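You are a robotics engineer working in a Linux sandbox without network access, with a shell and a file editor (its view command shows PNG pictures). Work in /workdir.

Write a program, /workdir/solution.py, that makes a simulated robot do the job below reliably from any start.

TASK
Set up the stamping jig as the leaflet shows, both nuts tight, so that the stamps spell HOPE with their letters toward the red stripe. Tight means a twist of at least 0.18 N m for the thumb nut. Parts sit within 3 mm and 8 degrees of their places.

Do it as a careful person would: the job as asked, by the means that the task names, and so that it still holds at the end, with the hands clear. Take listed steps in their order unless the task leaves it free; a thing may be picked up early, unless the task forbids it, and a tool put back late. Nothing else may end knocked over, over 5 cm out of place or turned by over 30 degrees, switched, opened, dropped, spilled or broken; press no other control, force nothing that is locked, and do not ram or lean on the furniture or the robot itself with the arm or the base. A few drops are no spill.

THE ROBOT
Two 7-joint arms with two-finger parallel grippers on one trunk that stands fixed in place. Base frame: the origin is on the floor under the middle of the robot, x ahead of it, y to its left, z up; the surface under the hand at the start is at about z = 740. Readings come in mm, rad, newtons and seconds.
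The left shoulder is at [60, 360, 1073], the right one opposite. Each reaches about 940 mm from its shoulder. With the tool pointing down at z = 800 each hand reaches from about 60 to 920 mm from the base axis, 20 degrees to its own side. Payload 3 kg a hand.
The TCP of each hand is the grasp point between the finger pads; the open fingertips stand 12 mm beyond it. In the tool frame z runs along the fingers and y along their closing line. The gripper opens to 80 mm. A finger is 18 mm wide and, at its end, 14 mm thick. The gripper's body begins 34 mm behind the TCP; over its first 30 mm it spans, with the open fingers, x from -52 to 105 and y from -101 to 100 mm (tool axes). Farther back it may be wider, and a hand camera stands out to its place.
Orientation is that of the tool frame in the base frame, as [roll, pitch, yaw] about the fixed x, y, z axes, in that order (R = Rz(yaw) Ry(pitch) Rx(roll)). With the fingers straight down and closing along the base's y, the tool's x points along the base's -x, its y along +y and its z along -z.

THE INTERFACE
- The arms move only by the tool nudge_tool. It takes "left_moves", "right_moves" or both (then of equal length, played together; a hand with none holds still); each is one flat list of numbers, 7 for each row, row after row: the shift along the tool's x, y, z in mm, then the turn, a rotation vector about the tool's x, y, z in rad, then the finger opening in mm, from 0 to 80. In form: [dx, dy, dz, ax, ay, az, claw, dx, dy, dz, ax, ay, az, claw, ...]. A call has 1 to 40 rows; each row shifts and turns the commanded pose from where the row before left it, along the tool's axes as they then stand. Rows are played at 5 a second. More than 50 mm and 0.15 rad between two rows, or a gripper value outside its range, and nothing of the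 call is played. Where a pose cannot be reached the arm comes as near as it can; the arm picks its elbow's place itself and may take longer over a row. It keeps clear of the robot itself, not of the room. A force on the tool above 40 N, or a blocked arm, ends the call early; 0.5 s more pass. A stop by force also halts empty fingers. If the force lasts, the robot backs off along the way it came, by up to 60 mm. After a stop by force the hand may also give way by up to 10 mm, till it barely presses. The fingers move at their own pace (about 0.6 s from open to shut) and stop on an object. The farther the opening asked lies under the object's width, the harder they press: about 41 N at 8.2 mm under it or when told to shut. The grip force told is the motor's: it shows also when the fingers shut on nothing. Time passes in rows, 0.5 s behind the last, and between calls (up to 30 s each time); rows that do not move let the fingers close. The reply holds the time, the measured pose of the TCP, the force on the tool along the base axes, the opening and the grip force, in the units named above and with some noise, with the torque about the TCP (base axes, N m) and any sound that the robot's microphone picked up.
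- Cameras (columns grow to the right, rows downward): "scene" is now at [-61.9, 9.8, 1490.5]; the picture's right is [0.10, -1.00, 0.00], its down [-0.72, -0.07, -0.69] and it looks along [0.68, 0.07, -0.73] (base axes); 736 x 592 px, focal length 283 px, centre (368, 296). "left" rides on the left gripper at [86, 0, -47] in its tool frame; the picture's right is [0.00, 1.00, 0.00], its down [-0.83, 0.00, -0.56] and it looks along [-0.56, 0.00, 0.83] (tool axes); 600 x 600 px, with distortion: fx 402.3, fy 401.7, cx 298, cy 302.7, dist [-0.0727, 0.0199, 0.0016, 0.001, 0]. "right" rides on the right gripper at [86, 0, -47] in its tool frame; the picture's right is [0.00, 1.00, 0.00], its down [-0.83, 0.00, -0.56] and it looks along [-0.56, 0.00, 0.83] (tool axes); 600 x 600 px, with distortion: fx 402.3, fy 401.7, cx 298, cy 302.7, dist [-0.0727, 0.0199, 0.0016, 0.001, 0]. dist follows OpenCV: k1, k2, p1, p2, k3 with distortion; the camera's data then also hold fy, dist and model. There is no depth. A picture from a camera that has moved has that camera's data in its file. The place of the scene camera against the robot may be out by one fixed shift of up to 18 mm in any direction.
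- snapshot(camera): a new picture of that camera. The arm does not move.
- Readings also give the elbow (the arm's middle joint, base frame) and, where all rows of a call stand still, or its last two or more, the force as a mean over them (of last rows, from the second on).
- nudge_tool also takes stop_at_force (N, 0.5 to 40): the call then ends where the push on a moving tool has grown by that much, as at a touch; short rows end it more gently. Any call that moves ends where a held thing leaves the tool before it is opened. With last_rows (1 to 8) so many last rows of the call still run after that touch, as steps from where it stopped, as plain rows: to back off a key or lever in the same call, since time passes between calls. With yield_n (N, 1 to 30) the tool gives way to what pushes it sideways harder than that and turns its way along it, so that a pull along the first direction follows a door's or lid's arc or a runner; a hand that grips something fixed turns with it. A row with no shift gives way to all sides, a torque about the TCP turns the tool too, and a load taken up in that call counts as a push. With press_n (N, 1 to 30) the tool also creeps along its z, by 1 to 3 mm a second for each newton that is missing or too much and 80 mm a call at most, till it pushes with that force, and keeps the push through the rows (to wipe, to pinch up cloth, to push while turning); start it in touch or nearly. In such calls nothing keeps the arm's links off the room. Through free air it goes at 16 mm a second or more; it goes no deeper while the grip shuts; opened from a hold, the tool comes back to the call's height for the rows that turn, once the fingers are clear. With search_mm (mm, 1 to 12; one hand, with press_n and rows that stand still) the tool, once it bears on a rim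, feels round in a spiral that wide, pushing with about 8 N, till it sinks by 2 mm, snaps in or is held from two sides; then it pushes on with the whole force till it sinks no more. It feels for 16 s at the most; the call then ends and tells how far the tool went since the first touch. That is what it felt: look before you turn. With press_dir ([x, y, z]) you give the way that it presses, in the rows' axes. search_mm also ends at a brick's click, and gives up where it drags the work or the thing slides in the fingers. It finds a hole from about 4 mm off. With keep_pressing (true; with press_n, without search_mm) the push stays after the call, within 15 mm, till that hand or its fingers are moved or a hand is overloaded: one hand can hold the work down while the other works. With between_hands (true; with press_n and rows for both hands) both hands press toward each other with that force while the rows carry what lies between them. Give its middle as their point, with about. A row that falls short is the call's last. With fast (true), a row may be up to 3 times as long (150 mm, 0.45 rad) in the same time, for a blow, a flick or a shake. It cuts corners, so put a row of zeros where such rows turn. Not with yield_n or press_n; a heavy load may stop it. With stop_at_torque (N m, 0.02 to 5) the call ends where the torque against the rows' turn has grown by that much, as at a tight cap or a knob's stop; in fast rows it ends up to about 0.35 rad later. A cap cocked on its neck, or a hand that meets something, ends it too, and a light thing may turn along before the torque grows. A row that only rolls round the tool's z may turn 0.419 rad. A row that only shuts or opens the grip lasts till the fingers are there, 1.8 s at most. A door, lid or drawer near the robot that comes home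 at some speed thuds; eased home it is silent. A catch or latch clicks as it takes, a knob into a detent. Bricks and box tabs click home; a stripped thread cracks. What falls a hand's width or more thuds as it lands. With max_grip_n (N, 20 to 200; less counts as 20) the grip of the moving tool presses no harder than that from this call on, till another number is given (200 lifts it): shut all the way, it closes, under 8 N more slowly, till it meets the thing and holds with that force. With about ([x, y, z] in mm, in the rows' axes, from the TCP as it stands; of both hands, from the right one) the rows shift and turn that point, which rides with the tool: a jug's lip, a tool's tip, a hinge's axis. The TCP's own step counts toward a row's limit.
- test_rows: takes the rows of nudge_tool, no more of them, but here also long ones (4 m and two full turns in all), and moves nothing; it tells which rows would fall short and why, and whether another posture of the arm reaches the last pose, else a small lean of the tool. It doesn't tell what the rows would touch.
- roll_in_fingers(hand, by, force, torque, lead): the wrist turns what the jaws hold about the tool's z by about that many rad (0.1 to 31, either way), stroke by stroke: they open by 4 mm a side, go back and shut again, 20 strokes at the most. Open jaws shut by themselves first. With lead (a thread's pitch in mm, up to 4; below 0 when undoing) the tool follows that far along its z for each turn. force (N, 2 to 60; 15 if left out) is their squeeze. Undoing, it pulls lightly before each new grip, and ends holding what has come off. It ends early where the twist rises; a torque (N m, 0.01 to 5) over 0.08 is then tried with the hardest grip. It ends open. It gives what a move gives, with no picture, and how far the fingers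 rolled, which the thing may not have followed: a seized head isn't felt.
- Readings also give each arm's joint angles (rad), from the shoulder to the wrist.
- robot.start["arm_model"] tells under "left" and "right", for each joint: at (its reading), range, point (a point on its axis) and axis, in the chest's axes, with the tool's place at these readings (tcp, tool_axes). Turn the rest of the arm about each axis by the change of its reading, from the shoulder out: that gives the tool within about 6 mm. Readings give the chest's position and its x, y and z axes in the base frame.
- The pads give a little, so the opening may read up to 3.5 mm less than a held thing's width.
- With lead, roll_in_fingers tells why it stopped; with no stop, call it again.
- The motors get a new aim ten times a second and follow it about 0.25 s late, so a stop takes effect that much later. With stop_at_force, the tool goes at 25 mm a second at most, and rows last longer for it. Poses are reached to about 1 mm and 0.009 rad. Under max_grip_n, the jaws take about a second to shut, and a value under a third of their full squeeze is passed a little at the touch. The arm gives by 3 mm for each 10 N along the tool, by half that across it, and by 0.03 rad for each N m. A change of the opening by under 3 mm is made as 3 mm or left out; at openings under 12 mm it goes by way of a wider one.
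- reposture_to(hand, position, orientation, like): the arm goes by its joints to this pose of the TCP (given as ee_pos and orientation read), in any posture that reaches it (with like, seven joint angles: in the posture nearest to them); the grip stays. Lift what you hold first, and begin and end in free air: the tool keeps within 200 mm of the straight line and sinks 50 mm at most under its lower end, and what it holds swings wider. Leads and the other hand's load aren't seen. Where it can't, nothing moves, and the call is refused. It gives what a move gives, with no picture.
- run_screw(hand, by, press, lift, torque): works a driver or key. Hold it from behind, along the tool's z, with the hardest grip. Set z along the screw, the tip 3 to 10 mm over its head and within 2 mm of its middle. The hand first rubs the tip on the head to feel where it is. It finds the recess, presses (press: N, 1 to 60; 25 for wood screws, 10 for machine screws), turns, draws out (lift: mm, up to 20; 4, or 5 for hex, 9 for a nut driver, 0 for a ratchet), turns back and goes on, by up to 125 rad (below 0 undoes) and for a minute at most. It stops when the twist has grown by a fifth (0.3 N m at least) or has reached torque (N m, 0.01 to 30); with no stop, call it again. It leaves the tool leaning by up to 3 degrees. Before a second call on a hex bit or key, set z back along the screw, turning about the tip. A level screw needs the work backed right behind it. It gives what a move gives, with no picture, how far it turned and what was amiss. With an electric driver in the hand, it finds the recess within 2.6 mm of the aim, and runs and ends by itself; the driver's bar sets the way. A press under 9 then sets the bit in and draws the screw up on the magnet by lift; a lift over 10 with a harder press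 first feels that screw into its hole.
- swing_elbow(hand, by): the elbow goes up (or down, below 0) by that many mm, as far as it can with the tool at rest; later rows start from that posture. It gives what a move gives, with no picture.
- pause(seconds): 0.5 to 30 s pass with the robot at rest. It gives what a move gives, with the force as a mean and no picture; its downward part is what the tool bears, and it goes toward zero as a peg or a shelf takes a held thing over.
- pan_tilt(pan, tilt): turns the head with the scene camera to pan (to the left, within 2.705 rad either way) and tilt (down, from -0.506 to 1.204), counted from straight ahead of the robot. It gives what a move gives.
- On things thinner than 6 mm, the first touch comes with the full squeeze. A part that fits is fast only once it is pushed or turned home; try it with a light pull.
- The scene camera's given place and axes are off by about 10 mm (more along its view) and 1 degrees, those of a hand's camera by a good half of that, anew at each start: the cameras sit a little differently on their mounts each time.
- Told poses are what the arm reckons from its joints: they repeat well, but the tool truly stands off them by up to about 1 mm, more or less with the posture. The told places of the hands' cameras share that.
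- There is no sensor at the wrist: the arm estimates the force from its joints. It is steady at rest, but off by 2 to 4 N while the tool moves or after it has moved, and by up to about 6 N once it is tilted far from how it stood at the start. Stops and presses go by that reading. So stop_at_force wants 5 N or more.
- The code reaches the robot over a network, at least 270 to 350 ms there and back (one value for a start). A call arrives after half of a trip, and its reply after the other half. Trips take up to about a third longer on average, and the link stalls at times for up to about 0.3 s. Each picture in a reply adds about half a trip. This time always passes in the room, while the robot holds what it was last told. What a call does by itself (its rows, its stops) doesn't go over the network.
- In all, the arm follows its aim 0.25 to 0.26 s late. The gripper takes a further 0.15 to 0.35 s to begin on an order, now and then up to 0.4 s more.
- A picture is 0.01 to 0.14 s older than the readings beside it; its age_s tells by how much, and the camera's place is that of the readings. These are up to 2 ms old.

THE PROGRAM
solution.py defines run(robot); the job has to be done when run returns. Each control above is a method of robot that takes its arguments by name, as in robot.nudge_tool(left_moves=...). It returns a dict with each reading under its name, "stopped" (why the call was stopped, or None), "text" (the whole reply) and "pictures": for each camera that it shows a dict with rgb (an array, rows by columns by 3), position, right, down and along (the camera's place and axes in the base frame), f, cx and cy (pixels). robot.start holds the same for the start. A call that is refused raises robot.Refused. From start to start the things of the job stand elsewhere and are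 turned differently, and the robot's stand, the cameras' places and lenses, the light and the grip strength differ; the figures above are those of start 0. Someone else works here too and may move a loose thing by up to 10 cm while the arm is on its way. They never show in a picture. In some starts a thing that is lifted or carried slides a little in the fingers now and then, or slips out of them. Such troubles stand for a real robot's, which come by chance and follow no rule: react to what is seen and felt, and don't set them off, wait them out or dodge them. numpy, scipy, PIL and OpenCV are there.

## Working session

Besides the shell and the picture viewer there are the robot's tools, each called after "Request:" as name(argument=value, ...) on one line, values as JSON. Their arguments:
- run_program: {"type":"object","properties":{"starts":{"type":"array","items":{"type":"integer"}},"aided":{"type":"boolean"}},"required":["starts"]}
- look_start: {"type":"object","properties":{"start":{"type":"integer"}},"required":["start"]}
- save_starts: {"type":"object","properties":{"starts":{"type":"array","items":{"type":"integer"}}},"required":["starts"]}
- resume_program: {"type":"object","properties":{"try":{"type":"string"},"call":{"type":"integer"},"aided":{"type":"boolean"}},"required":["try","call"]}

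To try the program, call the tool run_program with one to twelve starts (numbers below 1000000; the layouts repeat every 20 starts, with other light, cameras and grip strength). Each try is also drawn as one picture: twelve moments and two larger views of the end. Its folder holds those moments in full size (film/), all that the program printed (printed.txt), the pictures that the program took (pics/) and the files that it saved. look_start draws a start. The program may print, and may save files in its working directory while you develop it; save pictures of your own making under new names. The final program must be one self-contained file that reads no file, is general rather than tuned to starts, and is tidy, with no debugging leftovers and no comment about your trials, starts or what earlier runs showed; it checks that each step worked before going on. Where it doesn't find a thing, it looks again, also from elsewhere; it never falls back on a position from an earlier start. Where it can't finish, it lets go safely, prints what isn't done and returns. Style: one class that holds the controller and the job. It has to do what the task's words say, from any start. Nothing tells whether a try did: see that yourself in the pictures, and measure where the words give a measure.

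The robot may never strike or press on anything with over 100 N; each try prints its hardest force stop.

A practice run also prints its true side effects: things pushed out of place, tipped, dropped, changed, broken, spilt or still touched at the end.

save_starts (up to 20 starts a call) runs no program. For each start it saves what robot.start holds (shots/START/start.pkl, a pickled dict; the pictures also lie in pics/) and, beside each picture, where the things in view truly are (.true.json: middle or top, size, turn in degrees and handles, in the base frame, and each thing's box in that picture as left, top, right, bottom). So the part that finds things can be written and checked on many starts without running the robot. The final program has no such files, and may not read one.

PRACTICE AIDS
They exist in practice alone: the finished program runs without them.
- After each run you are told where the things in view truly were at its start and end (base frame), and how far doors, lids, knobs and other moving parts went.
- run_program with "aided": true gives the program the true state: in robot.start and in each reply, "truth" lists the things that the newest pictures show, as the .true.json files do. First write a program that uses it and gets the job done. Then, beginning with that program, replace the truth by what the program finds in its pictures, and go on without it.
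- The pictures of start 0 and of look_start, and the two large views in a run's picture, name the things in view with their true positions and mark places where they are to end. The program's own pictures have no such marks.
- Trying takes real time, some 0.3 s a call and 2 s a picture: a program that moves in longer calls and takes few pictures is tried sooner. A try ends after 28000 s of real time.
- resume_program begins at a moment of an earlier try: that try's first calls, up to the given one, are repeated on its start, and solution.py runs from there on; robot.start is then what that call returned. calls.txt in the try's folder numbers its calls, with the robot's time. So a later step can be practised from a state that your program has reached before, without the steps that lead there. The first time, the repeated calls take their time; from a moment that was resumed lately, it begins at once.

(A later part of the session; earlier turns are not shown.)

Request:
run_program(starts=[61,63,64,66,69,70,72,73,75,76,78,79], aided=true)

```text
start 61: the program ran to its end; ended at 3595 s after 935 calls; force stops 0; side effects: stamp nut1 on the floor; picture: runs/027_start61/film.png
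truly, at the start (base frame, mm): brass name plate middle [562.0, 240.0, 760.0], turned -90.0 degrees; stamp guide middle [632.0, 240.0, 759.0], turned -90.0 degrees; blue letter stamp middle [652.0, -155.0, 785.0], turned -90.0 degrees; yellow letter stamp middle [652.0, -75.0, 785.0], turned -90.0 degrees; green letter stamp middle [652.0, -195.0, 785.0], turned -90.0 degrees; orange letter stamp middle [652.0, -115.0, 785.0], turned -90.0 degrees; thumb nut middle [696.0, -147.0, 756.0], turned 71.0 degrees; thumb nut middle [599.0, -166.0, 756.0], turned 28.0 degrees; stamping jig middle [587.0, 50.0, 777.0], turned -90.0 degrees; brown job board middle [617.0, 50.0, 755.0], turned -90.0 degrees; wax tin middle [562.0, -560.0, 748.0], turned -90.0 degrees; pendant box middle [472.0, -560.0, 749.0], turned -86.0 degrees; teal mailer left inner wall middle [382.0, -586.0, 741.0], turned to -0.0 degrees (shut 90.0, open 0.0); stamping jig leaflet middle [862.0, 46.0, 873.0], turned -89.0 degrees; teal mailer left lid wing middle [537.0, -664.0, 741.0], turned to 0.0 degrees (shut 90.0, open 0.0); teal mailer left wall top middle [382.0, -615.0, 741.0], turned to -0.0 degrees (shut 90.0, open 0.0)
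truly, at the end (base frame, mm): brass name plate middle [587.0, 49.0, 778.0], turned -90.0 degrees; stamp guide middle [587.0, 49.0, 788.0], turned -90.0 degrees; blue letter stamp middle [652.0, -155.0, 785.0], turned -90.0 degrees; yellow letter stamp middle [652.0, -75.0, 785.0], turned -90.0 degrees; green letter stamp middle [652.0, -195.0, 785.0], turned -90.0 degrees; orange letter stamp middle [652.0, -115.0, 785.0], turned -90.0 degrees; thumb nut middle [587.0, -10.0, 805.0], turned 149.0 degrees; pendant box middle [472.0, -560.0, 749.0], turned -86.0 degrees; teal mailer left inner wall middle [382.0, -586.0, 741.0], turned to -0.0 degrees (shut 90.0, open 0.0); teal mailer left wall top middle [382.0, -615.0, 741.0], turned to -0.0 degrees (shut 90.0, open 0.0); teal mailer left outer wall middle [382.0, -645.0, 741.0], turned to -0.0 degrees (shut 90.0, open 0.0); teal mailer left back ear middle [459.0, -653.0, 741.0], turned to 0.0 degrees (shut 90.0, open 0.0); wax tin middle [562.0, -560.0, 748.0], turned -90.0 degrees; teal mailer left front ear middle [306.0, -653.0, 741.0], turned to -0.0 degrees (shut 90.0, open 0.0); teal mailer left lid wing middle [537.0, -664.0, 741.0], turned to 0.0 degrees (shut 90.0, open 0.0); teal mailer middle [382.0, -760.0, 741.0], turned -90.0 degrees
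truly, parts that move: teal mailer left inner wall turns from 90 (shut) to 0 (open) degrees: -0 at the start, -0 to -0 on the way, -0 at the end; teal mailer left lid wing turns from 90 (shut) to 0 (open) degrees: 0 at the start, 0 to 0 on the way, 0 at the end; teal mailer left wall top turns from 90 (shut) to 0 (open) degrees: -0 at the start, -0 to -0 on the way, -0 at the end; teal mailer left back ear turns from 90 (shut) to 0 (open) degrees: 0 at the start, 0 to 0 on the way, 0 at the end; teal mailer left outer wall turns from 90 (shut) to 0 (open) degrees: -0 at the start, -0 to -0 on the way, -0 at the end; teal mailer left front ear turns from 90 (shut) to 0 (open) degrees: -0 at the start, -0 to -0 on the way, -0 at the end
the guide slipped out of the fingers
the nut slipped out of the fingers
the nut is not where it was
no nut is in sight
the nut cannot be reached
no nut is in sight
the nut cannot be reached
no nut is in sight
no nut is in sight
no nut is in sight
no nut is in sight
the nut cannot be reached
the nut cannot be reached
no nut is in sight
no nut is in sight
no nut is in sight
the nut cannot be reached
the nut cannot be reached
no nut is in sight
no nut is in sight
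Not done: screw on a nut, set the stamps, check the word

start 63: the program ran to its end; ended at 549 s after 235 calls; force stops 0; side effects: none; picture: runs/027_start63/film.png
truly, at the start (base frame, mm): brass name plate middle [612.0, 240.0, 760.0], turned -90.0 degrees; stamp guide middle [682.0, 240.0, 759.0], turned -90.0 degrees; blue letter stamp middle [702.0, -155.0, 785.0], turned -90.0 degrees; yellow letter stamp middle [702.0, -75.0, 785.0], turned -90.0 degrees; green letter stamp middle [702.0, -195.0, 785.0], turned -90.0 degrees; orange letter stamp middle [702.0, -115.0, 785.0], turned -90.0 degrees; thumb nut middle [560.0, 175.0, 756.0], turned -107.0 degrees; thumb nut middle [595.0, -137.0, 756.0], turned -144.0 degrees; stamping jig middle [637.0, 50.0, 777.0], turned -90.0 degrees; brown job board middle [667.0, 50.0, 755.0], turned -90.0 degrees
truly, at the end (base frame, mm): brass name plate middle [673.0, 53.0, 778.0], turned -89.0 degrees; stamp guide middle [674.0, 54.0, 788.0], turned -89.0 degrees; blue letter stamp middle [720.0, -154.0, 785.0], turned -93.0 degrees; yellow letter stamp middle [724.0, -74.0, 785.0], turned -93.0 degrees; green letter stamp middle [718.0, -194.0, 785.0], turned -93.0 degrees; orange letter stamp middle [722.0, -114.0, 785.0], turned -93.0 degrees; thumb nut middle [674.0, -7.0, 811.0], turned -140.0 degrees; thumb nut middle [674.0, 23.0, 811.0], turned 146.0 degrees; teal mailer left inner wall middle [432.0, -586.0, 741.0], turned to -0.0 degrees (shut 90.0, open 0.0); teal mailer left wall top middle [432.0, -615.0, 741.0], turned to -0.0 degrees (shut 90.0, open 0.0); pendant box middle [522.0, -560.0, 749.0], turned -86.0 degrees; teal mailer left outer wall middle [432.0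, -645.0, 741.0], turned to -0.0 degrees (shut 90.0, open 0.0); teal mailer left front ear middle [356.0, -653.0, 741.0], turned to -0.0 degrees (shut 90.0, open 0.0); teal mailer left back ear middle [509.0, -653.0, 741.0], turned to 0.0 degrees (shut 90.0, open 0.0); wax tin middle [612.0, -560.0, 748.0], turned -90.0 degrees; teal mailer left lid wing middle [587.0, -664.0, 741.0], turned to 0.0 degrees (shut 90.0, open 0.0)
truly, parts that move: teal mailer left inner wall turns from 90 (shut) to 0 (open) degrees: -0 at the start, -0 to -0 on the way, -0 at the end; teal mailer left wall top turns from 90 (shut) to 0 (open) degrees: -0 at the start, -0 to -0 on the way, -0 at the end; teal mailer left outer wall turns from 90 (shut) to 0 (open) degrees: -0 at the start, -0 to -0 on the way, -0 at the end; teal mailer left front ear turns from 90 (shut) to 0 (open) degrees: -0 at the start, -0 to -0 on the way, -0 at the end; teal mailer left back ear turns from 90 (shut) to 0 (open) degrees: 0 at the start, 0 to 0 on the way, 0 at the end; teal mailer left lid wing turns from 90 (shut) to 0 (open) degrees: 0 at the start, 0 to 0 on the way, 0 at the end
the guide slipped out of the fingers
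the nut slipped out of the fingers
the nut slipped out of the fingers
the jig is not seen well enough
the jig is not seen well enough
the jig is not seen well enough
the jig is not seen well enough
the jig is not seen well enough
the jig is not seen well enough
the jig is not seen well enough
the jig is not seen well enough
the jig is not seen well enough
the jig is not seen well enough
the jig is not seen well enough
the jig is not seen well enough
the jig is not seen well enough
the jig is not seen well enough
the jig is not seen well enough
the jig is not seen well enough
the jig is not seen well enough
Not done: screw on a nut, set the stamps, check the word

start 64: the program ran to its end; ended at 2602 s after 871 calls; force stops 0; side effects: none; picture: runs/027_start64/film.png
truly, at the start (base frame, mm): brass name plate middle [612.0, 240.0, 760.0], turned -90.0 degrees; stamp guide middle [682.0, 240.0, 759.0], turned -90.0 degrees; blue letter stamp middle [702.0, -155.0, 785.0], turned -90.0 degrees; yellow letter stamp middle [702.0, -75.0, 785.0], turned -90.0 degrees; green letter stamp middle [702.0, -195.0, 785.0], turned -90.0 degrees; orange letter stamp middle [702.0, -115.0, 785.0], turned -90.0 degrees; thumb nut middle [785.0, -104.0, 751.0], turned 70.0 degrees; thumb nut middle [786.0, -218.0, 749.0], turned -69.0 degrees; stamping jig middle [637.0, 50.0, 777.0], turned -90.0 degrees; brown job board middle [667.0, 50.0, 755.0], turned -90.0 degrees; wax tin middle [612.0, -560.0, 748.0], turned -90.0 degrees; pendant box middle [522.0, -560.0, 749.0], turned -86.0 degrees; stamping jig leaflet middle [942.0, -2.0, 873.0], turned -83.0 degrees; teal mailer left inner wall middle [432.0, -586.0, 741.0], turned to -0.0 degrees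 (shut 90.0, open 0.0)
truly, at the end (base frame, mm): brass name plate middle [634.0, 51.0, 778.0], turned -89.0 degrees; stamp guide middle [634.0, 52.0, 788.0], turned -89.0 degrees; blue letter stamp middle [633.0, 82.0, 814.0], turned -89.0 degrees; yellow letter stamp middle [634.0, 62.0, 814.0], turned -89.0 degrees; green letter stamp middle [634.0, 42.0, 814.0], turned -89.0 degrees; orange letter stamp middle [634.0, 21.0, 814.0], turned -89.0 degrees; thumb nut middle [634.0, 111.0, 805.0], turned -26.0 degrees; thumb nut middle [635.0, -9.0, 805.0], turned 37.0 degrees; teal mailer left inner wall middle [432.0, -586.0, 741.0], turned to -0.0 degrees (shut 90.0, open 0.0); teal mailer left wall top middle [432.0, -615.0, 741.0], turned to -0.0 degrees (shut 90.0, open 0.0); pendant box middle [522.0, -560.0, 749.0], turned -86.0 degrees; teal mailer left outer wall middle [432.0, -645.0, 741.0], turned to -0.0 degrees (shut 90.0, open 0.0); teal mailer left front ear middle [356.0, -653.0, 741.0], turned to -0.0 degrees (shut 90.0, open 0.0); teal mailer left back ear middle [509.0, -653.0, 741.0], turned to 0.0 degrees (shut 90.0, open 0.0); wax tin middle [612.0, -560.0, 748.0], turned -90.0 degrees; teal mailer left lid wing middle [587.0, -664.0, 741.0], turned to 0.0 degrees (shut 90.0, open 0.0)
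truly, parts that move: teal mailer left inner wall turns from 90 (shut) to 0 (open) degrees: -0 at the start, -0 to -0 on the way, -0 at the end; teal mailer left wall top turns from 90 (shut) to 0 (open) degrees: -0 at the start, -0 to -0 on the way, -0 at the end; teal mailer left outer wall turns from 90 (shut) to 0 (open) degrees: -0 at the start, -0 to -0 on the way, -0 at the end; teal mailer left front ear turns from 90 (shut) to 0 (open) degrees: -0 at the start, -0 to -0 on the way, -0 at the end; teal mailer left back ear turns from 90 (shut) to 0 (open) degrees: 0 at the start, 0 to 0 on the way, 0 at the end; teal mailer left lid wing turns from 90 (shut) to 0 (open) degrees: 0 at the start, 0 to 0 on the way, 0 at the end
the plate slipped out of the fingers
the guide slipped out of the fingers
the nut slipped out of the fingers
the right hand was stopped on its way
the right hand was stopped on its way
the nut slipped out of the fingers
the stamp slipped out of the fingers
the stamp slipped out of the fingers
the stamp slipped out of the fingers
the stamp slipped out of the fingers
the stamp slipped out of the fingers
the stamp does not show its letter
The jig is set up and spells HOPE.

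start 66: the program ran to its end; ended at 1327 s after 420 calls; force stops 0; side effects: none; picture: runs/027_start66/film.png
truly, at the start (base frame, mm): brass name plate middle [612.0, 240.0, 760.0], turned -90.0 degrees; stamp guide middle [682.0, 240.0, 759.0], turned -90.0 degrees; blue letter stamp middle [702.0, -155.0, 785.0], turned -90.0 degrees; yellow letter stamp middle [702.0, -75.0, 785.0], turned -90.0 degrees; green letter stamp middle [702.0, -195.0, 785.0], turned -90.0 degrees; orange letter stamp middle [702.0, -115.0, 785.0], turned -90.0 degrees; thumb nut middle [569.0, 133.0, 756.0], turned -175.0 degrees; thumb nut middle [642.0, -224.0, 756.0], turned -127.0 degrees; stamping jig middle [637.0, 50.0, 777.0], turned -90.0 degrees; brown job board middle [667.0, 50.0, 755.0], turned -90.0 degrees; pendant box middle [522.0, -560.0, 749.0], turned -86.0 degrees; wax tin middle [612.0, -560.0, 748.0], turned -90.0 degrees
truly, at the end (base frame, mm): brass name plate middle [637.0, 49.0, 778.0], turned -89.0 degrees; stamp guide middle [638.0, 49.0, 788.0], turned -89.0 degrees; blue letter stamp middle [637.0, 80.0, 814.0], turned -89.0 degrees; yellow letter stamp middle [638.0, 59.0, 814.0], turned -89.0 degrees; green letter stamp middle [638.0, 40.0, 814.0], turned -89.0 degrees; orange letter stamp middle [639.0, 20.0, 814.0], turned -89.0 degrees; thumb nut middle [637.0, 110.0, 805.0], turned 116.0 degrees; thumb nut middle [639.0, -10.0, 805.0], turned 173.0 degrees; teal mailer left inner wall middle [432.0, -586.0, 741.0], turned to -0.0 degrees (shut 90.0, open 0.0); teal mailer left wall top middle [432.0, -615.0, 741.0], turned to -0.0 degrees (shut 90.0, open 0.0); pendant box middle [522.0, -560.0, 749.0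], turned -86.0 degrees; teal mailer left outer wall middle [432.0, -645.0, 741.0], turned to -0.0 degrees (shut 90.0, open 0.0); teal mailer left front ear middle [356.0, -653.0, 741.0], turned to -0.0 degrees (shut 90.0, open 0.0); teal mailer left back ear middle [509.0, -653.0, 741.0], turned to 0.0 degrees (shut 90.0, open 0.0); wax tin middle [612.0, -560.0, 748.0], turned -90.0 degrees; teal mailer left lid wing middle [587.0, -664.0, 741.0], turned to 0.0 degrees (shut 90.0, open 0.0)
truly, parts that move: teal mailer left inner wall turns from 90 (shut) to 0 (open) degrees: -0 at the start, -0 to -0 on the way, -0 at the end; teal mailer left wall top turns from 90 (shut) to 0 (open) degrees: -0 at the start, -0 to -0 on the way, -0 at the end; teal mailer left outer wall turns from 90 (shut) to 0 (open) degrees: -0 at the start, -0 to -0 on the way, -0 at the end; teal mailer left front ear turns from 90 (shut) to 0 (open) degrees: -0 at the start, -0 to -0 on the way, -0 at the end; teal mailer left back ear turns from 90 (shut) to 0 (open) degrees: 0 at the start, 0 to 0 on the way, 0 at the end; teal mailer left lid wing turns from 90 (shut) to 0 (open) degrees: 0 at the start, 0 to 0 on the way, 0 at the end
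the plate slipped out of the fingers
the guide slipped out of the fingers
the nut slipped out of the fingers
the stamp slipped out of the fingers
the stamp slipped out of the fingers
the stamp slipped out of the fingers
The jig is set up and spells HOPE.

start 69: the program ran to its end; ended at 1366 s after 418 calls; force stops 0; side effects: none; picture: runs/027_start69/film.png
truly, at the start (base frame, mm): brass name plate middle [662.0, 190.0, 760.0], turned -90.0 degrees; stamp guide middle [732.0, 190.0, 759.0], turned -90.0 degrees; blue letter stamp middle [752.0, -205.0, 785.0], turned -90.0 degrees; yellow letter stamp middle [752.0, -125.0, 785.0], turned -90.0 degrees; green letter stamp middle [752.0, -245.0, 785.0], turned -90.0 degrees; orange letter stamp middle [752.0, -165.0, 785.0], turned -90.0 degrees; thumb nut middle [619.0, 150.0, 756.0], turned 153.0 degrees; thumb nut middle [824.0, -192.0, 756.0], turned -160.0 degrees; stamping jig middle [687.0, 0.0, 777.0], turned -90.0 degrees; brown job board middle [717.0, 0.0, 755.0], turned -90.0 degrees
truly, at the end (base frame, mm): brass name plate middle [687.0, -1.0, 778.0], turned -89.0 degrees; stamp guide middle [687.0, -1.0, 788.0], turned -89.0 degrees; blue letter stamp middle [686.0, 29.0, 814.0], turned -89.0 degrees; yellow letter stamp middle [687.0, 9.0, 814.0], turned -89.0 degrees; green letter stamp middle [687.0, -11.0, 814.0], turned -89.0 degrees; orange letter stamp middle [688.0, -31.0, 814.0], turned -89.0 degrees; thumb nut middle [688.0, -60.0, 805.0], turned 104.0 degrees; thumb nut middle [686.0, 60.0, 805.0], turned -120.0 degrees; teal mailer left inner wall middle [482.0, -636.0, 741.0], turned to -0.0 degrees (shut 90.0, open 0.0); teal mailer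 left wall top middle [482.0, -665.0, 741.0], turned to -0.0 degrees (shut 90.0, open 0.0); pendant box middle [572.0, -610.0, 749.0], turned -86.0 degrees; teal mailer left front ear middle [406.0, -703.0, 741.0], turned to -0.0 degrees (shut 90.0, open 0.0); teal mailer left outer wall middle [482.0, -695.0, 741.0], turned to -0.0 degrees (shut 90.0, open 0.0); teal mailer left back ear middle [559.0, -703.0, 741.0], turned to 0.0 degrees (shut 90.0, open 0.0); wax tin middle [662.0, -610.0, 748.0], turned -90.0 degrees; teal mailer front wall middle [405.0, -810.0, 741.0], turned to 0.0 degrees (shut 90.0, open 0.0)
truly, parts that move: teal mailer left inner wall turns from 90 (shut) to 0 (open) degrees: -0 at the start, -0 to -0 on the way, -0 at the end; teal mailer left wall top turns from 90 (shut) to 0 (open) degrees: -0 at the start, -0 to -0 on the way, -0 at the end; teal mailer left front ear turns from 90 (shut) to 0 (open) degrees: -0 at the start, -0 to -0 on the way, -0 at the end; teal mailer left outer wall turns from 90 (shut) to 0 (open) degrees: -0 at the start, -0 to -0 on the way, -0 at the end; teal mailer left back ear turns from 90 (shut) to 0 (open) degrees: 0 at the start, 0 to 0 on the way, 0 at the end; teal mailer front wall turns from 90 (shut) to 0 (open) degrees: 0 at the start, 0 to 0 on the way, 0 at the end
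the nut slipped out of the fingers
the stamp slipped out of the fingers
the stamp slipped out of the fingers
the stamp slipped out of the fingers
The jig is set up and spells HOPE.

start 70: the program ran to its end; ended at 3048 s after 1094 calls; force stops 0; side effects: none; picture: runs/027_start70/film.png
truly, at the start (base frame, mm): brass name plate middle [662.0, 240.0, 760.0], turned -90.0 degrees; stamp guide middle [732.0, 240.0, 759.0], turned -90.0 degrees; blue letter stamp middle [752.0, -155.0, 785.0], turned -90.0 degrees; yellow letter stamp middle [752.0, -75.0, 785.0], turned -90.0 degrees; green letter stamp middle [752.0, -195.0, 785.0], turned -90.0 degrees; orange letter stamp middle [752.0, -115.0, 785.0], turned -90.0 degrees; thumb nut middle [837.0, -146.0, 749.0], turned 67.0 degrees; thumb nut middle [619.0, -23.0, 756.0], turned 146.0 degrees; stamping jig middle [687.0, 50.0, 777.0], turned -90.0 degrees; pendant box middle [572.0, -560.0, 749.0], turned -86.0 degrees; wax tin middle [662.0, -560.0, 748.0], turned -90.0 degrees; brown job board middle [717.0, 50.0, 755.0], turned -90.0 degrees; teal mailer left inner wall middle [482.0, -586.0, 741.0], turned to -0.0 degrees (shut 90.0, open 0.0); teal mailer left wall top middle [482.0, -615.0, 741.0], turned to -0.0 degrees (shut 90.0, open 0.0); teal mailer left back ear middle [559.0, -653.0, 741.0], turned to 0.0 degrees (shut 90.0, open 0.0); teal mailer left outer wall middle [482.0, -645.0, 741.0], turned to -0.0 degrees (shut 90.0, open 0.0)
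truly, at the end (base frame, mm): stamp guide middle [686.0, 49.0, 788.0], turned -90.0 degrees; blue letter stamp middle [686.0, 79.0, 814.0], turned -90.0 degrees; yellow letter stamp middle [686.0, 59.0, 814.0], turned -90.0 degrees; green letter stamp middle [686.0, 40.0, 814.0], turned -90.0 degrees; orange letter stamp middle [686.0, 19.0, 814.0], turned 0.0 degrees; thumb nut middle [686.0, 110.0, 805.0], turned -105.0 degrees; thumb nut middle [686.0, -10.0, 805.0], turned 172.0 degrees; teal mailer left inner wall middle [482.0, -586.0, 741.0], turned to -0.0 degrees (shut 90.0, open 0.0); teal mailer left wall top middle [482.0, -615.0, 741.0], turned to -0.0 degrees (shut 90.0, open 0.0); teal mailer left front ear middle [406.0, -653.0, 741.0], turned to -0.0 degrees (shut 90.0, open 0.0); teal mailer left outer wall middle [482.0, -645.0, 741.0], turned to -0.0 degrees (shut 90.0, open 0.0); pendant box middle [572.0, -560.0, 749.0], turned -86.0 degrees; teal mailer left back ear middle [559.0, -653.0, 741.0], turned to 0.0 degrees (shut 90.0, open 0.0); teal mailer front wall middle [405.0, -760.0, 741.0], turned to 0.0 degrees (shut 90.0, open 0.0); wax tin middle [662.0, -560.0, 748.0], turned -90.0 degrees; teal mailer middle [482.0, -760.0, 741.0], turned -90.0 degrees
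truly, parts that move: teal mailer left inner wall turns from 90 (shut) to 0 (open) degrees: -0 at the start, -0 to -0 on the way, -0 at the end; teal mailer left wall top turns from 90 (shut) to 0 (open) degrees: -0 at the start, -0 to -0 on the way, -0 at the end; teal mailer left back ear turns from 90 (shut) to 0 (open) degrees: 0 at the start, 0 to 0 on the way, 0 at the end; teal mailer left outer wall turns from 90 (shut) to 0 (open) degrees: -0 at the start, -0 to -0 on the way, -0 at the end; teal mailer left lid wing turns from 90 (shut) to 0 (open) degrees: 0 at the start, 0 to 0 on the way, 0 at the end; teal mailer left front ear turns from 90 (shut) to 0 (open) degrees: -0 at the start, -0 to -0 on the way, -0 at the end; teal mailer front wall turns from 90 (shut) to 0 (open) degrees: 0 at the start, 0 to 0 on the way, 0 at the end
the plate slipped out of the fingers
the guide slipped out of the fingers
the nut slipped out of the fingers
the stamp slipped out of the fingers
the stamp slipped out of the fingers
the stamp slipped out of the fingers
the stamp does not show its letter
Not done: set the stamps, check the word

start 72: the program ran to its end; ended at 2727 s after 710 calls; force stops 0; side effects: none; picture: runs/027_start72/film.png
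truly, at the start (base frame, mm): brass name plate middle [662.0, 290.0, 760.0], turned -90.0 degrees; stamp guide middle [615.0, 169.0, 759.0], turned -88.0 degrees; blue letter stamp middle [752.0, -105.0, 785.0], turned -90.0 degrees; yellow letter stamp middle [752.0, -25.0, 785.0], turned -90.0 degrees; green letter stamp middle [752.0, -145.0, 785.0], turned -90.0 degrees; orange letter stamp middle [752.0, -65.0, 785.0], turned -90.0 degrees; thumb nut middle [838.0, -143.0, 749.0], turned -144.0 degrees; thumb nut middle [706.0, -155.0, 756.0], turned 28.0 degrees; stamping jig middle [687.0, 100.0, 777.0], turned -90.0 degrees; pendant box middle [572.0, -510.0, 749.0], turned -86.0 degrees; brown job board middle [717.0, 100.0, 755.0], turned -90.0 degrees; wax tin middle [662.0, -510.0, 748.0], turned -90.0 degrees; teal mailer left inner wall middle [482.0, -536.0, 741.0], turned to -0.0 degrees (shut 90.0, open 0.0)
truly, at the end (base frame, mm): brass name plate middle [687.0, 99.0, 778.0], turned -91.0 degrees; stamp guide middle [686.0, 99.0, 788.0], turned -91.0 degrees; blue letter stamp middle [686.0, 129.0, 814.0], turned -91.0 degrees; yellow letter stamp middle [686.0, 109.0, 814.0], turned -91.0 degrees; green letter stamp middle [686.0, 89.0, 814.0], turned -91.0 degrees; orange letter stamp middle [686.0, 69.0, 814.0], turned -90.0 degrees; thumb nut middle [687.0, 159.0, 805.0], turned -58.0 degrees; thumb nut middle [685.0, 39.0, 805.0], turned -86.0 degrees; teal mailer left inner wall middle [482.0, -536.0, 741.0], turned to -0.0 degrees (shut 90.0, open 0.0); teal mailer left front ear middle [405.0, -603.0, 741.0], turned to -0.0 degrees (shut 90.0, open 0.0); teal mailer left wall top middle [482.0, -565.0, 741.0], turned to -0.0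 degrees (shut 90.0, open 0.0); teal mailer left outer wall middle [482.0, -595.0, 741.0], turned to -0.0 degrees (shut 90.0, open 0.0); pendant box middle [572.0, -510.0, 749.0], turned -86.0 degrees; teal mailer left back ear middle [559.0, -603.0, 741.0], turned to 0.0 degrees (shut 90.0, open 0.0); teal mailer front wall middle [404.0, -710.0, 741.0], turned to 0.0 degrees (shut 90.0, open 0.0); teal mailer middle [482.0, -710.0, 741.0], turned -90.0 degrees
truly, parts that move: teal mailer left inner wall turns from 90 (shut) to 0 (open) degrees: -0 at the start, -0 to -0 on the way, -0 at the end; teal mailer left front ear turns from 90 (shut) to 0 (open) degrees: -0 at the start, -0 to -0 on the way, -0 at the end; teal mailer left wall top turns from 90 (shut) to 0 (open) degrees: -0 at the start, -0 to -0 on the way, -0 at the end; teal mailer left outer wall turns from 90 (shut) to 0 (open) degrees: -0 at the start, -0 to -0 on the way, -0 at the end; teal mailer left back ear turns from 90 (shut) to 0 (open) degrees: 0 at the start, 0 to 0 on the way, 0 at the end; teal mailer front wall turns from 90 (shut) to 0 (open) degrees: 0 at the start, 0 to 0 on the way, 0 at the end
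the plate slipped out of the fingers
the guide slipped out of the fingers
the nut slipped out of the fingers
the stamp slipped out of the fingers
the stamp slipped out of the fingers
the stamp slipped out of the fingers
the stamp does not show its letter
The jig is set up and spells HOPE.

start 73: the program ran to its end; ended at 3481 s after 1071 calls; force stops 0; side effects: none; picture: runs/027_start73/film.png
truly, at the start (base frame, mm): brass name plate middle [662.0, 240.0, 760.0], turned -90.0 degrees; stamp guide middle [596.0, 188.0, 757.0], turned 71.0 degrees; blue letter stamp middle [752.0, -155.0, 785.0], turned -90.0 degrees; yellow letter stamp middle [752.0, -75.0, 785.0], turned -90.0 degrees; green letter stamp middle [752.0, -195.0, 785.0], turned -90.0 degrees; orange letter stamp middle [752.0, -115.0, 785.0], turned -90.0 degrees; thumb nut middle [710.0, -197.0, 756.0], turned 95.0 degrees; thumb nut middle [608.0, -181.0, 756.0], turned -17.0 degrees; stamping jig middle [687.0, 50.0, 777.0], turned -90.0 degrees; brown job board middle [717.0, 50.0, 755.0], turned -90.0 degrees; pendant box middle [572.0, -560.0, 749.0], turned -86.0 degrees; wax tin middle [662.0, -560.0, 748.0], turned -90.0 degrees; teal mailer left inner wall middle [482.0, -586.0, 741.0], turned to -0.0 degrees (shut 90.0, open 0.0)
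truly, at the end (base frame, mm): brass name plate middle [687.0, 50.0, 778.0], turned -90.0 degrees; stamp guide middle [573.0, 57.0, 753.0], turned 97.0 degrees; blue letter stamp middle [752.0, -155.0, 785.0], turned -90.0 degrees; yellow letter stamp middle [752.0, -75.0, 785.0], turned -90.0 degrees; green letter stamp middle [752.0, -195.0, 785.0], turned -90.0 degrees; orange letter stamp middle [752.0, -115.0, 785.0], turned -90.0 degrees; thumb nut middle [710.0, -197.0, 756.0], turned 95.0 degrees; thumb nut middle [608.0, -181.0, 756.0], turned -17.0 degrees; teal mailer left inner wall middle [482.0, -586.0, 741.0], turned to -0.0 degrees (shut 90.0, open 0.0); teal mailer left wall top middle [482.0, -615.0, 741.0], turned to -0.0 degrees (shut 90.0, open 0.0); teal mailer left front ear middle [406.0, -653.0, 741.0], turned to -0.0 degrees (shut 90.0, open 0.0); teal mailer left outer wall middle [482.0, -645.0, 741.0], turned to -0.0 degrees (shut 90.0, open 0.0); pendant box middle [572.0, -560.0, 749.0], turned -86.0 degrees; teal mailer left back ear middle [559.0, -653.0, 741.0], turned to 0.0 degrees (shut 90.0, open 0.0); teal mailer front wall middle [405.0, -760.0, 741.0], turned to 0.0 degrees (shut 90.0, open 0.0); wax tin middle [662.0, -560.0, 748.0], turned -90.0 degrees
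truly, parts that move: teal mailer left inner wall turns from 90 (shut) to 0 (open) degrees: -0 at the start, -0 to -0 on the way, -0 at the end; teal mailer left wall top turns from 90 (shut) to 0 (open) degrees: -0 at the start, -0 to -0 on the way, -0 at the end; teal mailer left front ear turns from 90 (shut) to 0 (open) degrees: -0 at the start, -0 to -0 on the way, -0 at the end; teal mailer left outer wall turns from 90 (shut) to 0 (open) degrees: -0 at the start, -0 to -0 on the way, -0 at the end; teal mailer left back ear turns from 90 (shut) to 0 (open) degrees: 0 at the start, 0 to 0 on the way, 0 at the end; teal mailer front wall turns from 90 (shut) to 0 (open) degrees: 0 at the start, 0 to 0 on the way, 0 at the end; teal mailer left lid wing turns from 90 (shut) to 0 (open) degrees: 0 at the start, 0 to 0 on the way, 0 at the end
the guide is not where it was
the guide slipped out of the fingers
no guide is in sight
no guide is in sight
no guide is in sight
no guide is in sight
no guide is in sight
no guide is in sight
no guide is in sight
no guide is in sight
no guide is in sight
no guide is in sight
no guide is in sight
no guide is in sight
no guide is in sight
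no guide is in sight
no guide is in sight
no guide is in sight
no guide is in sight
no guide is in sight
Not done: set the guide on the plate, screw on a nut, set the stamps, check the word

start 75: the program ran to its end; ended at 4354 s after 1271 calls; force stops 0; side effects: none; picture: runs/027_start75/film.png
truly, at the start (base frame, mm): brass name plate middle [562.0, 290.0, 760.0], turned -90.0 degrees; stamp guide middle [632.0, 290.0, 759.0], turned -90.0 degrees; blue letter stamp middle [652.0, -105.0, 785.0], turned -90.0 degrees; yellow letter stamp middle [652.0, -25.0, 785.0], turned -90.0 degrees; green letter stamp middle [652.0, -145.0, 785.0], turned -90.0 degrees; orange letter stamp middle [652.0, -65.0, 785.0], turned -90.0 degrees; thumb nut middle [497.0, 80.0, 749.0], turned 6.0 degrees; thumb nut middle [611.0, -123.0, 756.0], turned -19.0 degrees; stamping jig middle [587.0, 100.0, 777.0], turned -90.0 degrees; brown job board middle [617.0, 100.0, 755.0], turned -90.0 degrees; stamping jig leaflet middle [865.0, 44.0, 873.0], turned -94.0 degrees
truly, at the end (base frame, mm): brass name plate middle [587.0, 99.0, 778.0], turned -90.0 degrees; stamp guide middle [588.0, 99.0, 788.0], turned -90.0 degrees; blue letter stamp middle [652.0, -105.0, 785.0], turned -90.0 degrees; yellow letter stamp middle [652.0, -25.0, 785.0], turned -90.0 degrees; green letter stamp middle [652.0, -145.0, 785.0], turned -90.0 degrees; orange letter stamp middle [652.0, -65.0, 785.0], turned -90.0 degrees; thumb nut middle [588.0, 40.0, 805.0], turned 11.0 degrees; thumb nut middle [543.0, -520.0, 753.0], turned -26.0 degrees; pendant box middle [472.0, -510.0, 749.0], turned -86.0 degrees; teal mailer left inner wall middle [382.0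, -536.0, 741.0], turned to -0.0 degrees (shut 90.0, open 0.0); teal mailer left wall top middle [382.0, -565.0, 741.0], turned to -0.0 degrees (shut 90.0, open 0.0); teal mailer left outer wall middle [382.0, -595.0, 741.0], turned to -0.0 degrees (shut 90.0, open 0.0); teal mailer left back ear middle [459.0, -603.0, 741.0], turned to 0.0 degrees (shut 90.0, open 0.0); teal mailer left front ear middle [305.0, -603.0, 741.0], turned to -0.0 degrees (shut 90.0, open 0.0); wax tin middle [570.0, -538.0, 748.0], turned -85.0 degrees; teal mailer left lid wing middle [537.0, -614.0, 741.0], turned to 0.0 degrees (shut 90.0, open 0.0)
truly, parts that move: teal mailer left inner wall turns from 90 (shut) to 0 (open) degrees: -0 at the start, -0 to -0 on the way, -0 at the end; teal mailer left wall top turns from 90 (shut) to 0 (open) degrees: -0 at the start, -0 to -0 on the way, -0 at the end; teal mailer left outer wall turns from 90 (shut) to 0 (open) degrees: -0 at the start, -0 to -0 on the way, -0 at the end; teal mailer left back ear turns from 90 (shut) to 0 (open) degrees: 0 at the start, 0 to 0 on the way, 0 at the end; teal mailer left front ear turns from 90 (shut) to 0 (open) degrees: -0 at the start, -0 to -0 on the way, -0 at the end; teal mailer left lid wing turns from 90 (shut) to 0 (open) degrees: 0 at the start, 0 to 0 on the way, 0 at the end
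the plate slipped out of the fingers
the nut slipped out of the fingers
no nut is in sight
no nut is in sight
no nut is in sight
no nut is in sight
no nut is in sight
no nut is in sight
no nut is in sight
no nut is in sight
no nut is in sight
no nut is in sight
no nut is in sight
no nut is in sight
no nut is in sight
no nut is in sight
no nut is in sight
no nut is in sight
no nut is in sight
no nut is in sight
Not done: screw on a nut, set the stamps, check the word

start 76: the program did not end by itself; ended at 436 s after 154 calls; force stops 0; side effects: none; picture: runs/027_start76/film.png
truly, at the start (base frame, mm): brass name plate middle [562.0, 290.0, 760.0], turned -90.0 degrees; stamp guide middle [631.0, 275.0, 759.0], turned 97.0 degrees; blue letter stamp middle [652.0, -105.0, 785.0], turned -90.0 degrees; yellow letter stamp middle [652.0, -25.0, 785.0], turned -90.0 degrees; green letter stamp middle [652.0, -145.0, 785.0], turned -90.0 degrees; orange letter stamp middle [652.0, -65.0, 785.0], turned -90.0 degrees; thumb nut middle [697.0, -53.0, 756.0], turned -145.0 degrees; thumb nut middle [498.0, -105.0, 750.0], turned -105.0 degrees; stamping jig middle [587.0, 100.0, 777.0], turned -90.0 degrees; brown job board middle [617.0, 100.0, 755.0], turned -90.0 degrees; stamping jig leaflet middle [880.0, 171.0, 873.0], turned -92.0 degrees
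truly, at the end (base frame, mm): brass name plate middle [586.0, 100.0, 778.0], turned -90.0 degrees; stamp guide middle [643.0, 236.0, 762.0], turned 104.0 degrees; blue letter stamp middle [652.0, -105.0, 785.0], turned -90.0 degrees; yellow letter stamp middle [652.0, -25.0, 785.0], turned -90.0 degrees; green letter stamp middle [652.0, -145.0, 785.0], turned -90.0 degrees; orange letter stamp middle [652.0, -65.0, 785.0], turned -90.0 degrees; thumb nut middle [697.0, -53.0, 756.0], turned -145.0 degrees; thumb nut middle [498.0, -105.0, 750.0], turned -105.0 degrees; stamping jig middle [587.0, 100.0, 777.0], turned -90.0 degrees; brown job board middle [617.0, 100.0, 755.0], turned -90.0 degrees; stamping jig leaflet middle [880.0, 171.0, 873.0], turned -92.0 degrees
truly, parts that move: teal mailer left inner wall turns from 90 (shut) to 0 (open) degrees: -0 at the start, -0 to -0 on the way, -0 at the end; teal mailer left wall top turns from 90 (shut) to 0 (open) degrees: -0 at the start, -0 to -0 on the way, -0 at the end; teal mailer left outer wall turns from 90 (shut) to 0 (open) degrees: -0 at the start, -0 to -0 on the way, -0 at the end; teal mailer left back ear turns from 90 (shut) to 0 (open) degrees: 0 at the start, 0 to 0 on the way, 0 at the end; teal mailer left front ear turns from 90 (shut) to 0 (open) degrees: -0 at the start, -0 to -0 on the way, -0 at the end; teal mailer left lid wing turns from 90 (shut) to 0 (open) degrees: 0 at the start, 0 to 0 on the way, 0 at the end
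the guide slipped out of the fingers

start 78: the program ran to its end; ended at 3327 s after 1043 calls; force stops 0; side effects: none; picture: runs/027_start78/film.png
truly, at the start (base frame, mm): brass name plate middle [712.0, 140.0, 760.0], turned -90.0 degrees; stamp guide middle [782.0, 140.0, 759.0], turned -90.0 degrees; blue letter stamp middle [802.0, -255.0, 785.0], turned -90.0 degrees; yellow letter stamp middle [802.0, -175.0, 785.0], turned -90.0 degrees; green letter stamp middle [802.0, -295.0, 785.0], turned -90.0 degrees; orange letter stamp middle [802.0, -215.0, 785.0], turned -90.0 degrees; thumb nut middle [663.0, -307.0, 756.0], turned -117.0 degrees; thumb nut middle [868.0, -303.0, 756.0], turned 98.0 degrees; stamping jig middle [737.0, -50.0, 777.0], turned -90.0 degrees
truly, at the end (base frame, mm): brass name plate middle [735.0, -51.0, 778.0], turned -90.0 degrees; stamp guide middle [735.0, -51.0, 788.0], turned -90.0 degrees; blue letter stamp middle [788.0, -132.0, 755.0], turned 2.0 degrees; yellow letter stamp middle [735.0, -41.0, 814.0], turned -90.0 degrees; green letter stamp middle [693.0, -65.0, 755.0], turned 2.0 degrees; orange letter stamp middle [735.0, -81.0, 814.0], turned -90.0 degrees; thumb nut middle [735.0, -110.0, 805.0], turned -127.0 degrees; thumb nut middle [735.0, 10.0, 805.0], turned 131.0 degrees; teal mailer left inner wall middle [532.0, -686.0, 741.0], turned to -0.0 degrees (shut 90.0, open 0.0); teal mailer left wall top middle [532.0, -715.0, 741.0], turned to -0.0 degrees (shut 90.0, open 0.0); teal mailer left front ear middle [455.0, -753.0, 741.0], turned to -0.0 degrees (shut 90.0, open 0.0); pendant box middle [622.0, -660.0, 749.0], turned -86.0 degrees; teal mailer left outer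 wall middle [532.0, -745.0, 741.0], turned to -0.0 degrees (shut 90.0, open 0.0); teal mailer left back ear middle [609.0, -753.0, 741.0], turned to 0.0 degrees (shut 90.0, open 0.0); wax tin middle [712.0, -660.0, 748.0], turned -90.0 degrees
truly, parts that move: teal mailer left inner wall turns from 90 (shut) to 0 (open) degrees: -0 at the start, -0 to -0 on the way, -0 at the end; teal mailer left wall top turns from 90 (shut) to 0 (open) degrees: -0 at the start, -0 to -0 on the way, -0 at the end; teal mailer left front ear turns from 90 (shut) to 0 (open) degrees: -0 at the start, -0 to -0 on the way, -0 at the end; teal mailer left outer wall turns from 90 (shut) to 0 (open) degrees: -0 at the start, -0 to -0 on the way, -0 at the end; teal mailer left back ear turns from 90 (shut) to 0 (open) degrees: 0 at the start, 0 to 0 on the way, 0 at the end
the guide slipped out of the fingers
the nut slipped out of the fingers
the stamp slipped out of the fingers
the stamp slipped out of the fingers
the stamp slipped out of the fingers
the stamp lies otherwise than it seemed
the stamp lies otherwise than it seemed
Not done: set the stamps, check the word

start 79: the program ran to its end; ended at 3179 s after 1291 calls; force stops 0; side effects: none; picture: runs/027_start79/film.png
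truly, at the start (base frame, mm): brass name plate middle [562.0, 190.0, 760.0], turned -90.0 degrees; stamp guide middle [632.0, 190.0, 759.0], turned -90.0 degrees; blue letter stamp middle [652.0, -205.0, 785.0], turned -90.0 degrees; yellow letter stamp middle [652.0, -125.0, 785.0], turned -90.0 degrees; green letter stamp middle [652.0, -245.0, 785.0], turned -90.0 degrees; orange letter stamp middle [652.0, -165.0, 785.0], turned -90.0 degrees; thumb nut middle [569.0, -243.0, 756.0], turned 177.0 degrees; thumb nut middle [497.0, -235.0, 750.0], turned 87.0 degrees; stamping jig middle [587.0, 0.0, 777.0], turned -90.0 degrees; stamping jig leaflet middle [884.0, 55.0, 873.0], turned -85.0 degrees; brown job board middle [617.0, 0.0, 755.0], turned -90.0 degrees
truly, at the end (base frame, mm): brass name plate middle [585.0, 0.0, 778.0], turned -90.0 degrees; stamp guide middle [586.0, 1.0, 788.0], turned -90.0 degrees; blue letter stamp middle [586.0, 31.0, 814.0], turned -90.0 degrees; yellow letter stamp middle [586.0, 10.0, 814.0], turned -90.0 degrees; green letter stamp middle [502.0, -27.0, 754.0], turned -101.0 degrees; orange letter stamp middle [652.0, -165.0, 785.0], turned -90.0 degrees; thumb nut middle [586.0, -60.0, 805.0], turned -112.0 degrees; thumb nut middle [586.0, 60.0, 805.0], turned 62.0 degrees; pendant box middle [472.0, -610.0, 749.0], turned -86.0 degrees; teal mailer left inner wall middle [382.0, -636.0, 741.0], turned to -0.0 degrees (shut 90.0, open 0.0); teal mailer left wall top middle [382.0, -665.0, 741.0], turned to -0.0 degrees (shut 90.0, open 0.0); wax tin middle [562.0, -610.0, 748.0], turned -90.0 degrees; teal mailer left outer wall middle [382.0, -695.0, 741.0], turned to -0.0 degrees (shut 90.0, open 0.0); teal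 mailer left back ear middle [459.0, -703.0, 741.0], turned to 0.0 degrees (shut 90.0, open 0.0); teal mailer left front ear middle [306.0, -703.0, 741.0], turned to -0.0 degrees (shut 90.0, open 0.0); teal mailer left lid wing middle [537.0, -714.0, 741.0], turned to 0.0 degrees (shut 90.0, open 0.0)
truly, parts that move: teal mailer left inner wall turns from 90 (shut) to 0 (open) degrees: -0 at the start, -0 to -0 on the way, -0 at the end; teal mailer left wall top turns from 90 (shut) to 0 (open) degrees: -0 at the start, -0 to -0 on the way, -0 at the end; teal mailer left outer wall turns from 90 (shut) to 0 (open) degrees: -0 at the start, -0 to -0 on the way, -0 at the end; teal mailer left back ear turns from 90 (shut) to 0 (open) degrees: 0 at the start, 0 to 0 on the way, 0 at the end; teal mailer left front ear turns from 90 (shut) to 0 (open) degrees: -0 at the start, -0 to -0 on the way, -0 at the end; teal mailer left lid wing turns from 90 (shut) to 0 (open) degrees: 0 at the start, 0 to 0 on the way, 0 at the end
the nut slipped out of the fingers
the stamp slipped out of the fingers
the stamp slipped out of the fingers
the stamp P is not in sight
the stamp P is not in sight
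the stamp P is not in sight
the stamp P is not in sight
the stamp P is not in sight
the stamp P is not in sight
the stamp P is not in sight
the stamp P is not in sight
the stamp P is not in sight
the stamp P is not in sight
the stamp P is not in sight
the stamp P is not in sight
the stamp P is not in sight
the stamp P is not in sight
the stamp P is not in sight
the stamp P is not in sight
the stamp P is not in sight
Not done: set the stamps, check the word
```

```bash
cd /workdir; tail -12 runs/027_start76/log.txt | cut -c1-220; tail -3 runs/027_start76/calls.txt | cut -c1-200; cat runs/027_start76/printed.txt | tail; ls runs/027_start76 | grep -v "^state\|^view"; echo; n=$(grep -n "DROP nut" runs/027_start63/log.txt | head -1 | cut -d: -f1); grep -n "DROP\|! insert\|! pick\|! follow" runs/027_start63/log.txt | head -8
```

```text
        #137 t403.4 nudge r rows19  p[564.4, 100.6, 959.3] F[-1.0, 1.1, 0.8] T[-0.18, -0.23, 0.13] w80.1/0.2 q7 0.991   
   > follow_jig(view138) #138
   < follow_jig  <[587.2 100.2 748.3] yaw-0.0 lean0.0> found 0.93 cpu0.1
        #139 t408.0 nudge r rows15  p[636.1, -93.4, 946.0] F[-0.9, 0.5, 1.9] T[-0.15, -0.07, 0.2] w80.1/0.1 q7 -0.609   
        #141 t412.4 nudge r rows15  p[554.0, -89.7, 960.3] F[0.4, 1.6, 0.8] T[-0.25, -0.08, 0.2] w80.1/0.1 q7 0.723   
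        #143 t415.0 nudge r rows6  p[480.1, 0.9, 945.2] F[0.7, 0.5, 1.2] T[-0.15, -0.05, 0.33] w80.1/0.1 q7 0.878   
        #145 t418.4 nudge r rows9  p[544.8, -219.6, 962.3] F[0.9, 0.0, 0.6] T[-0.25, 0.07, 0.15] w80.1/0.1 q7 0.401   
        #147 t423.7 nudge r rows19  p[707.3, -35.0, 905.4] F[-1.0, 0.2, 1.2] T[-0.16, -0.15, 0.09] w80.1/0.0 q7 -1.204   
        #149 t427.9 nudge r rows14  p[666.7, -115.8, 886.3] F[-1.1, -0.1, 1.4] T[-0.11, -0.18, 0.1] w80.1/0.1 q7 0.096   
        #151 t431.6 nudge r rows11  p[651.0, 95.2, 908.1] F[-1.0, -0.2, 0.8] T[-0.1, -0.31, 0.22] w80.1/0.0 q7 -0.599   
        #153 t435.2 nudge r rows11  p[561.6, 190.5, 939.1] F[0.3, 0.8, 2.3] T[-0.22, -0.12, 0.16] w80.1/0.0 q7 0.504   
   > find_loose((view119,view121,view123,view125,view127,view129,view131,view133)) #154
152 431.9 s snapshot
153 435.2 s nudge_tool
154 435.5 s snapshot
the guide slipped out of the fingers
calls.txt
film
film.png
log.txt
pics
printed.txt
solution.py

143:DROP guide 9
145:   ! insert: the guide slipped out of the fingers
252:DROP nut 9
254:  ! insert: the nut slipped out of the fingers
362:  ! insert: the nut slipped out of the fingers
372:   ! follow_jig: the jig is not seen well enough
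381:   ! follow_jig: the jig is not seen well enough
390:   ! follow_jig: the jig is not seen well enough
```

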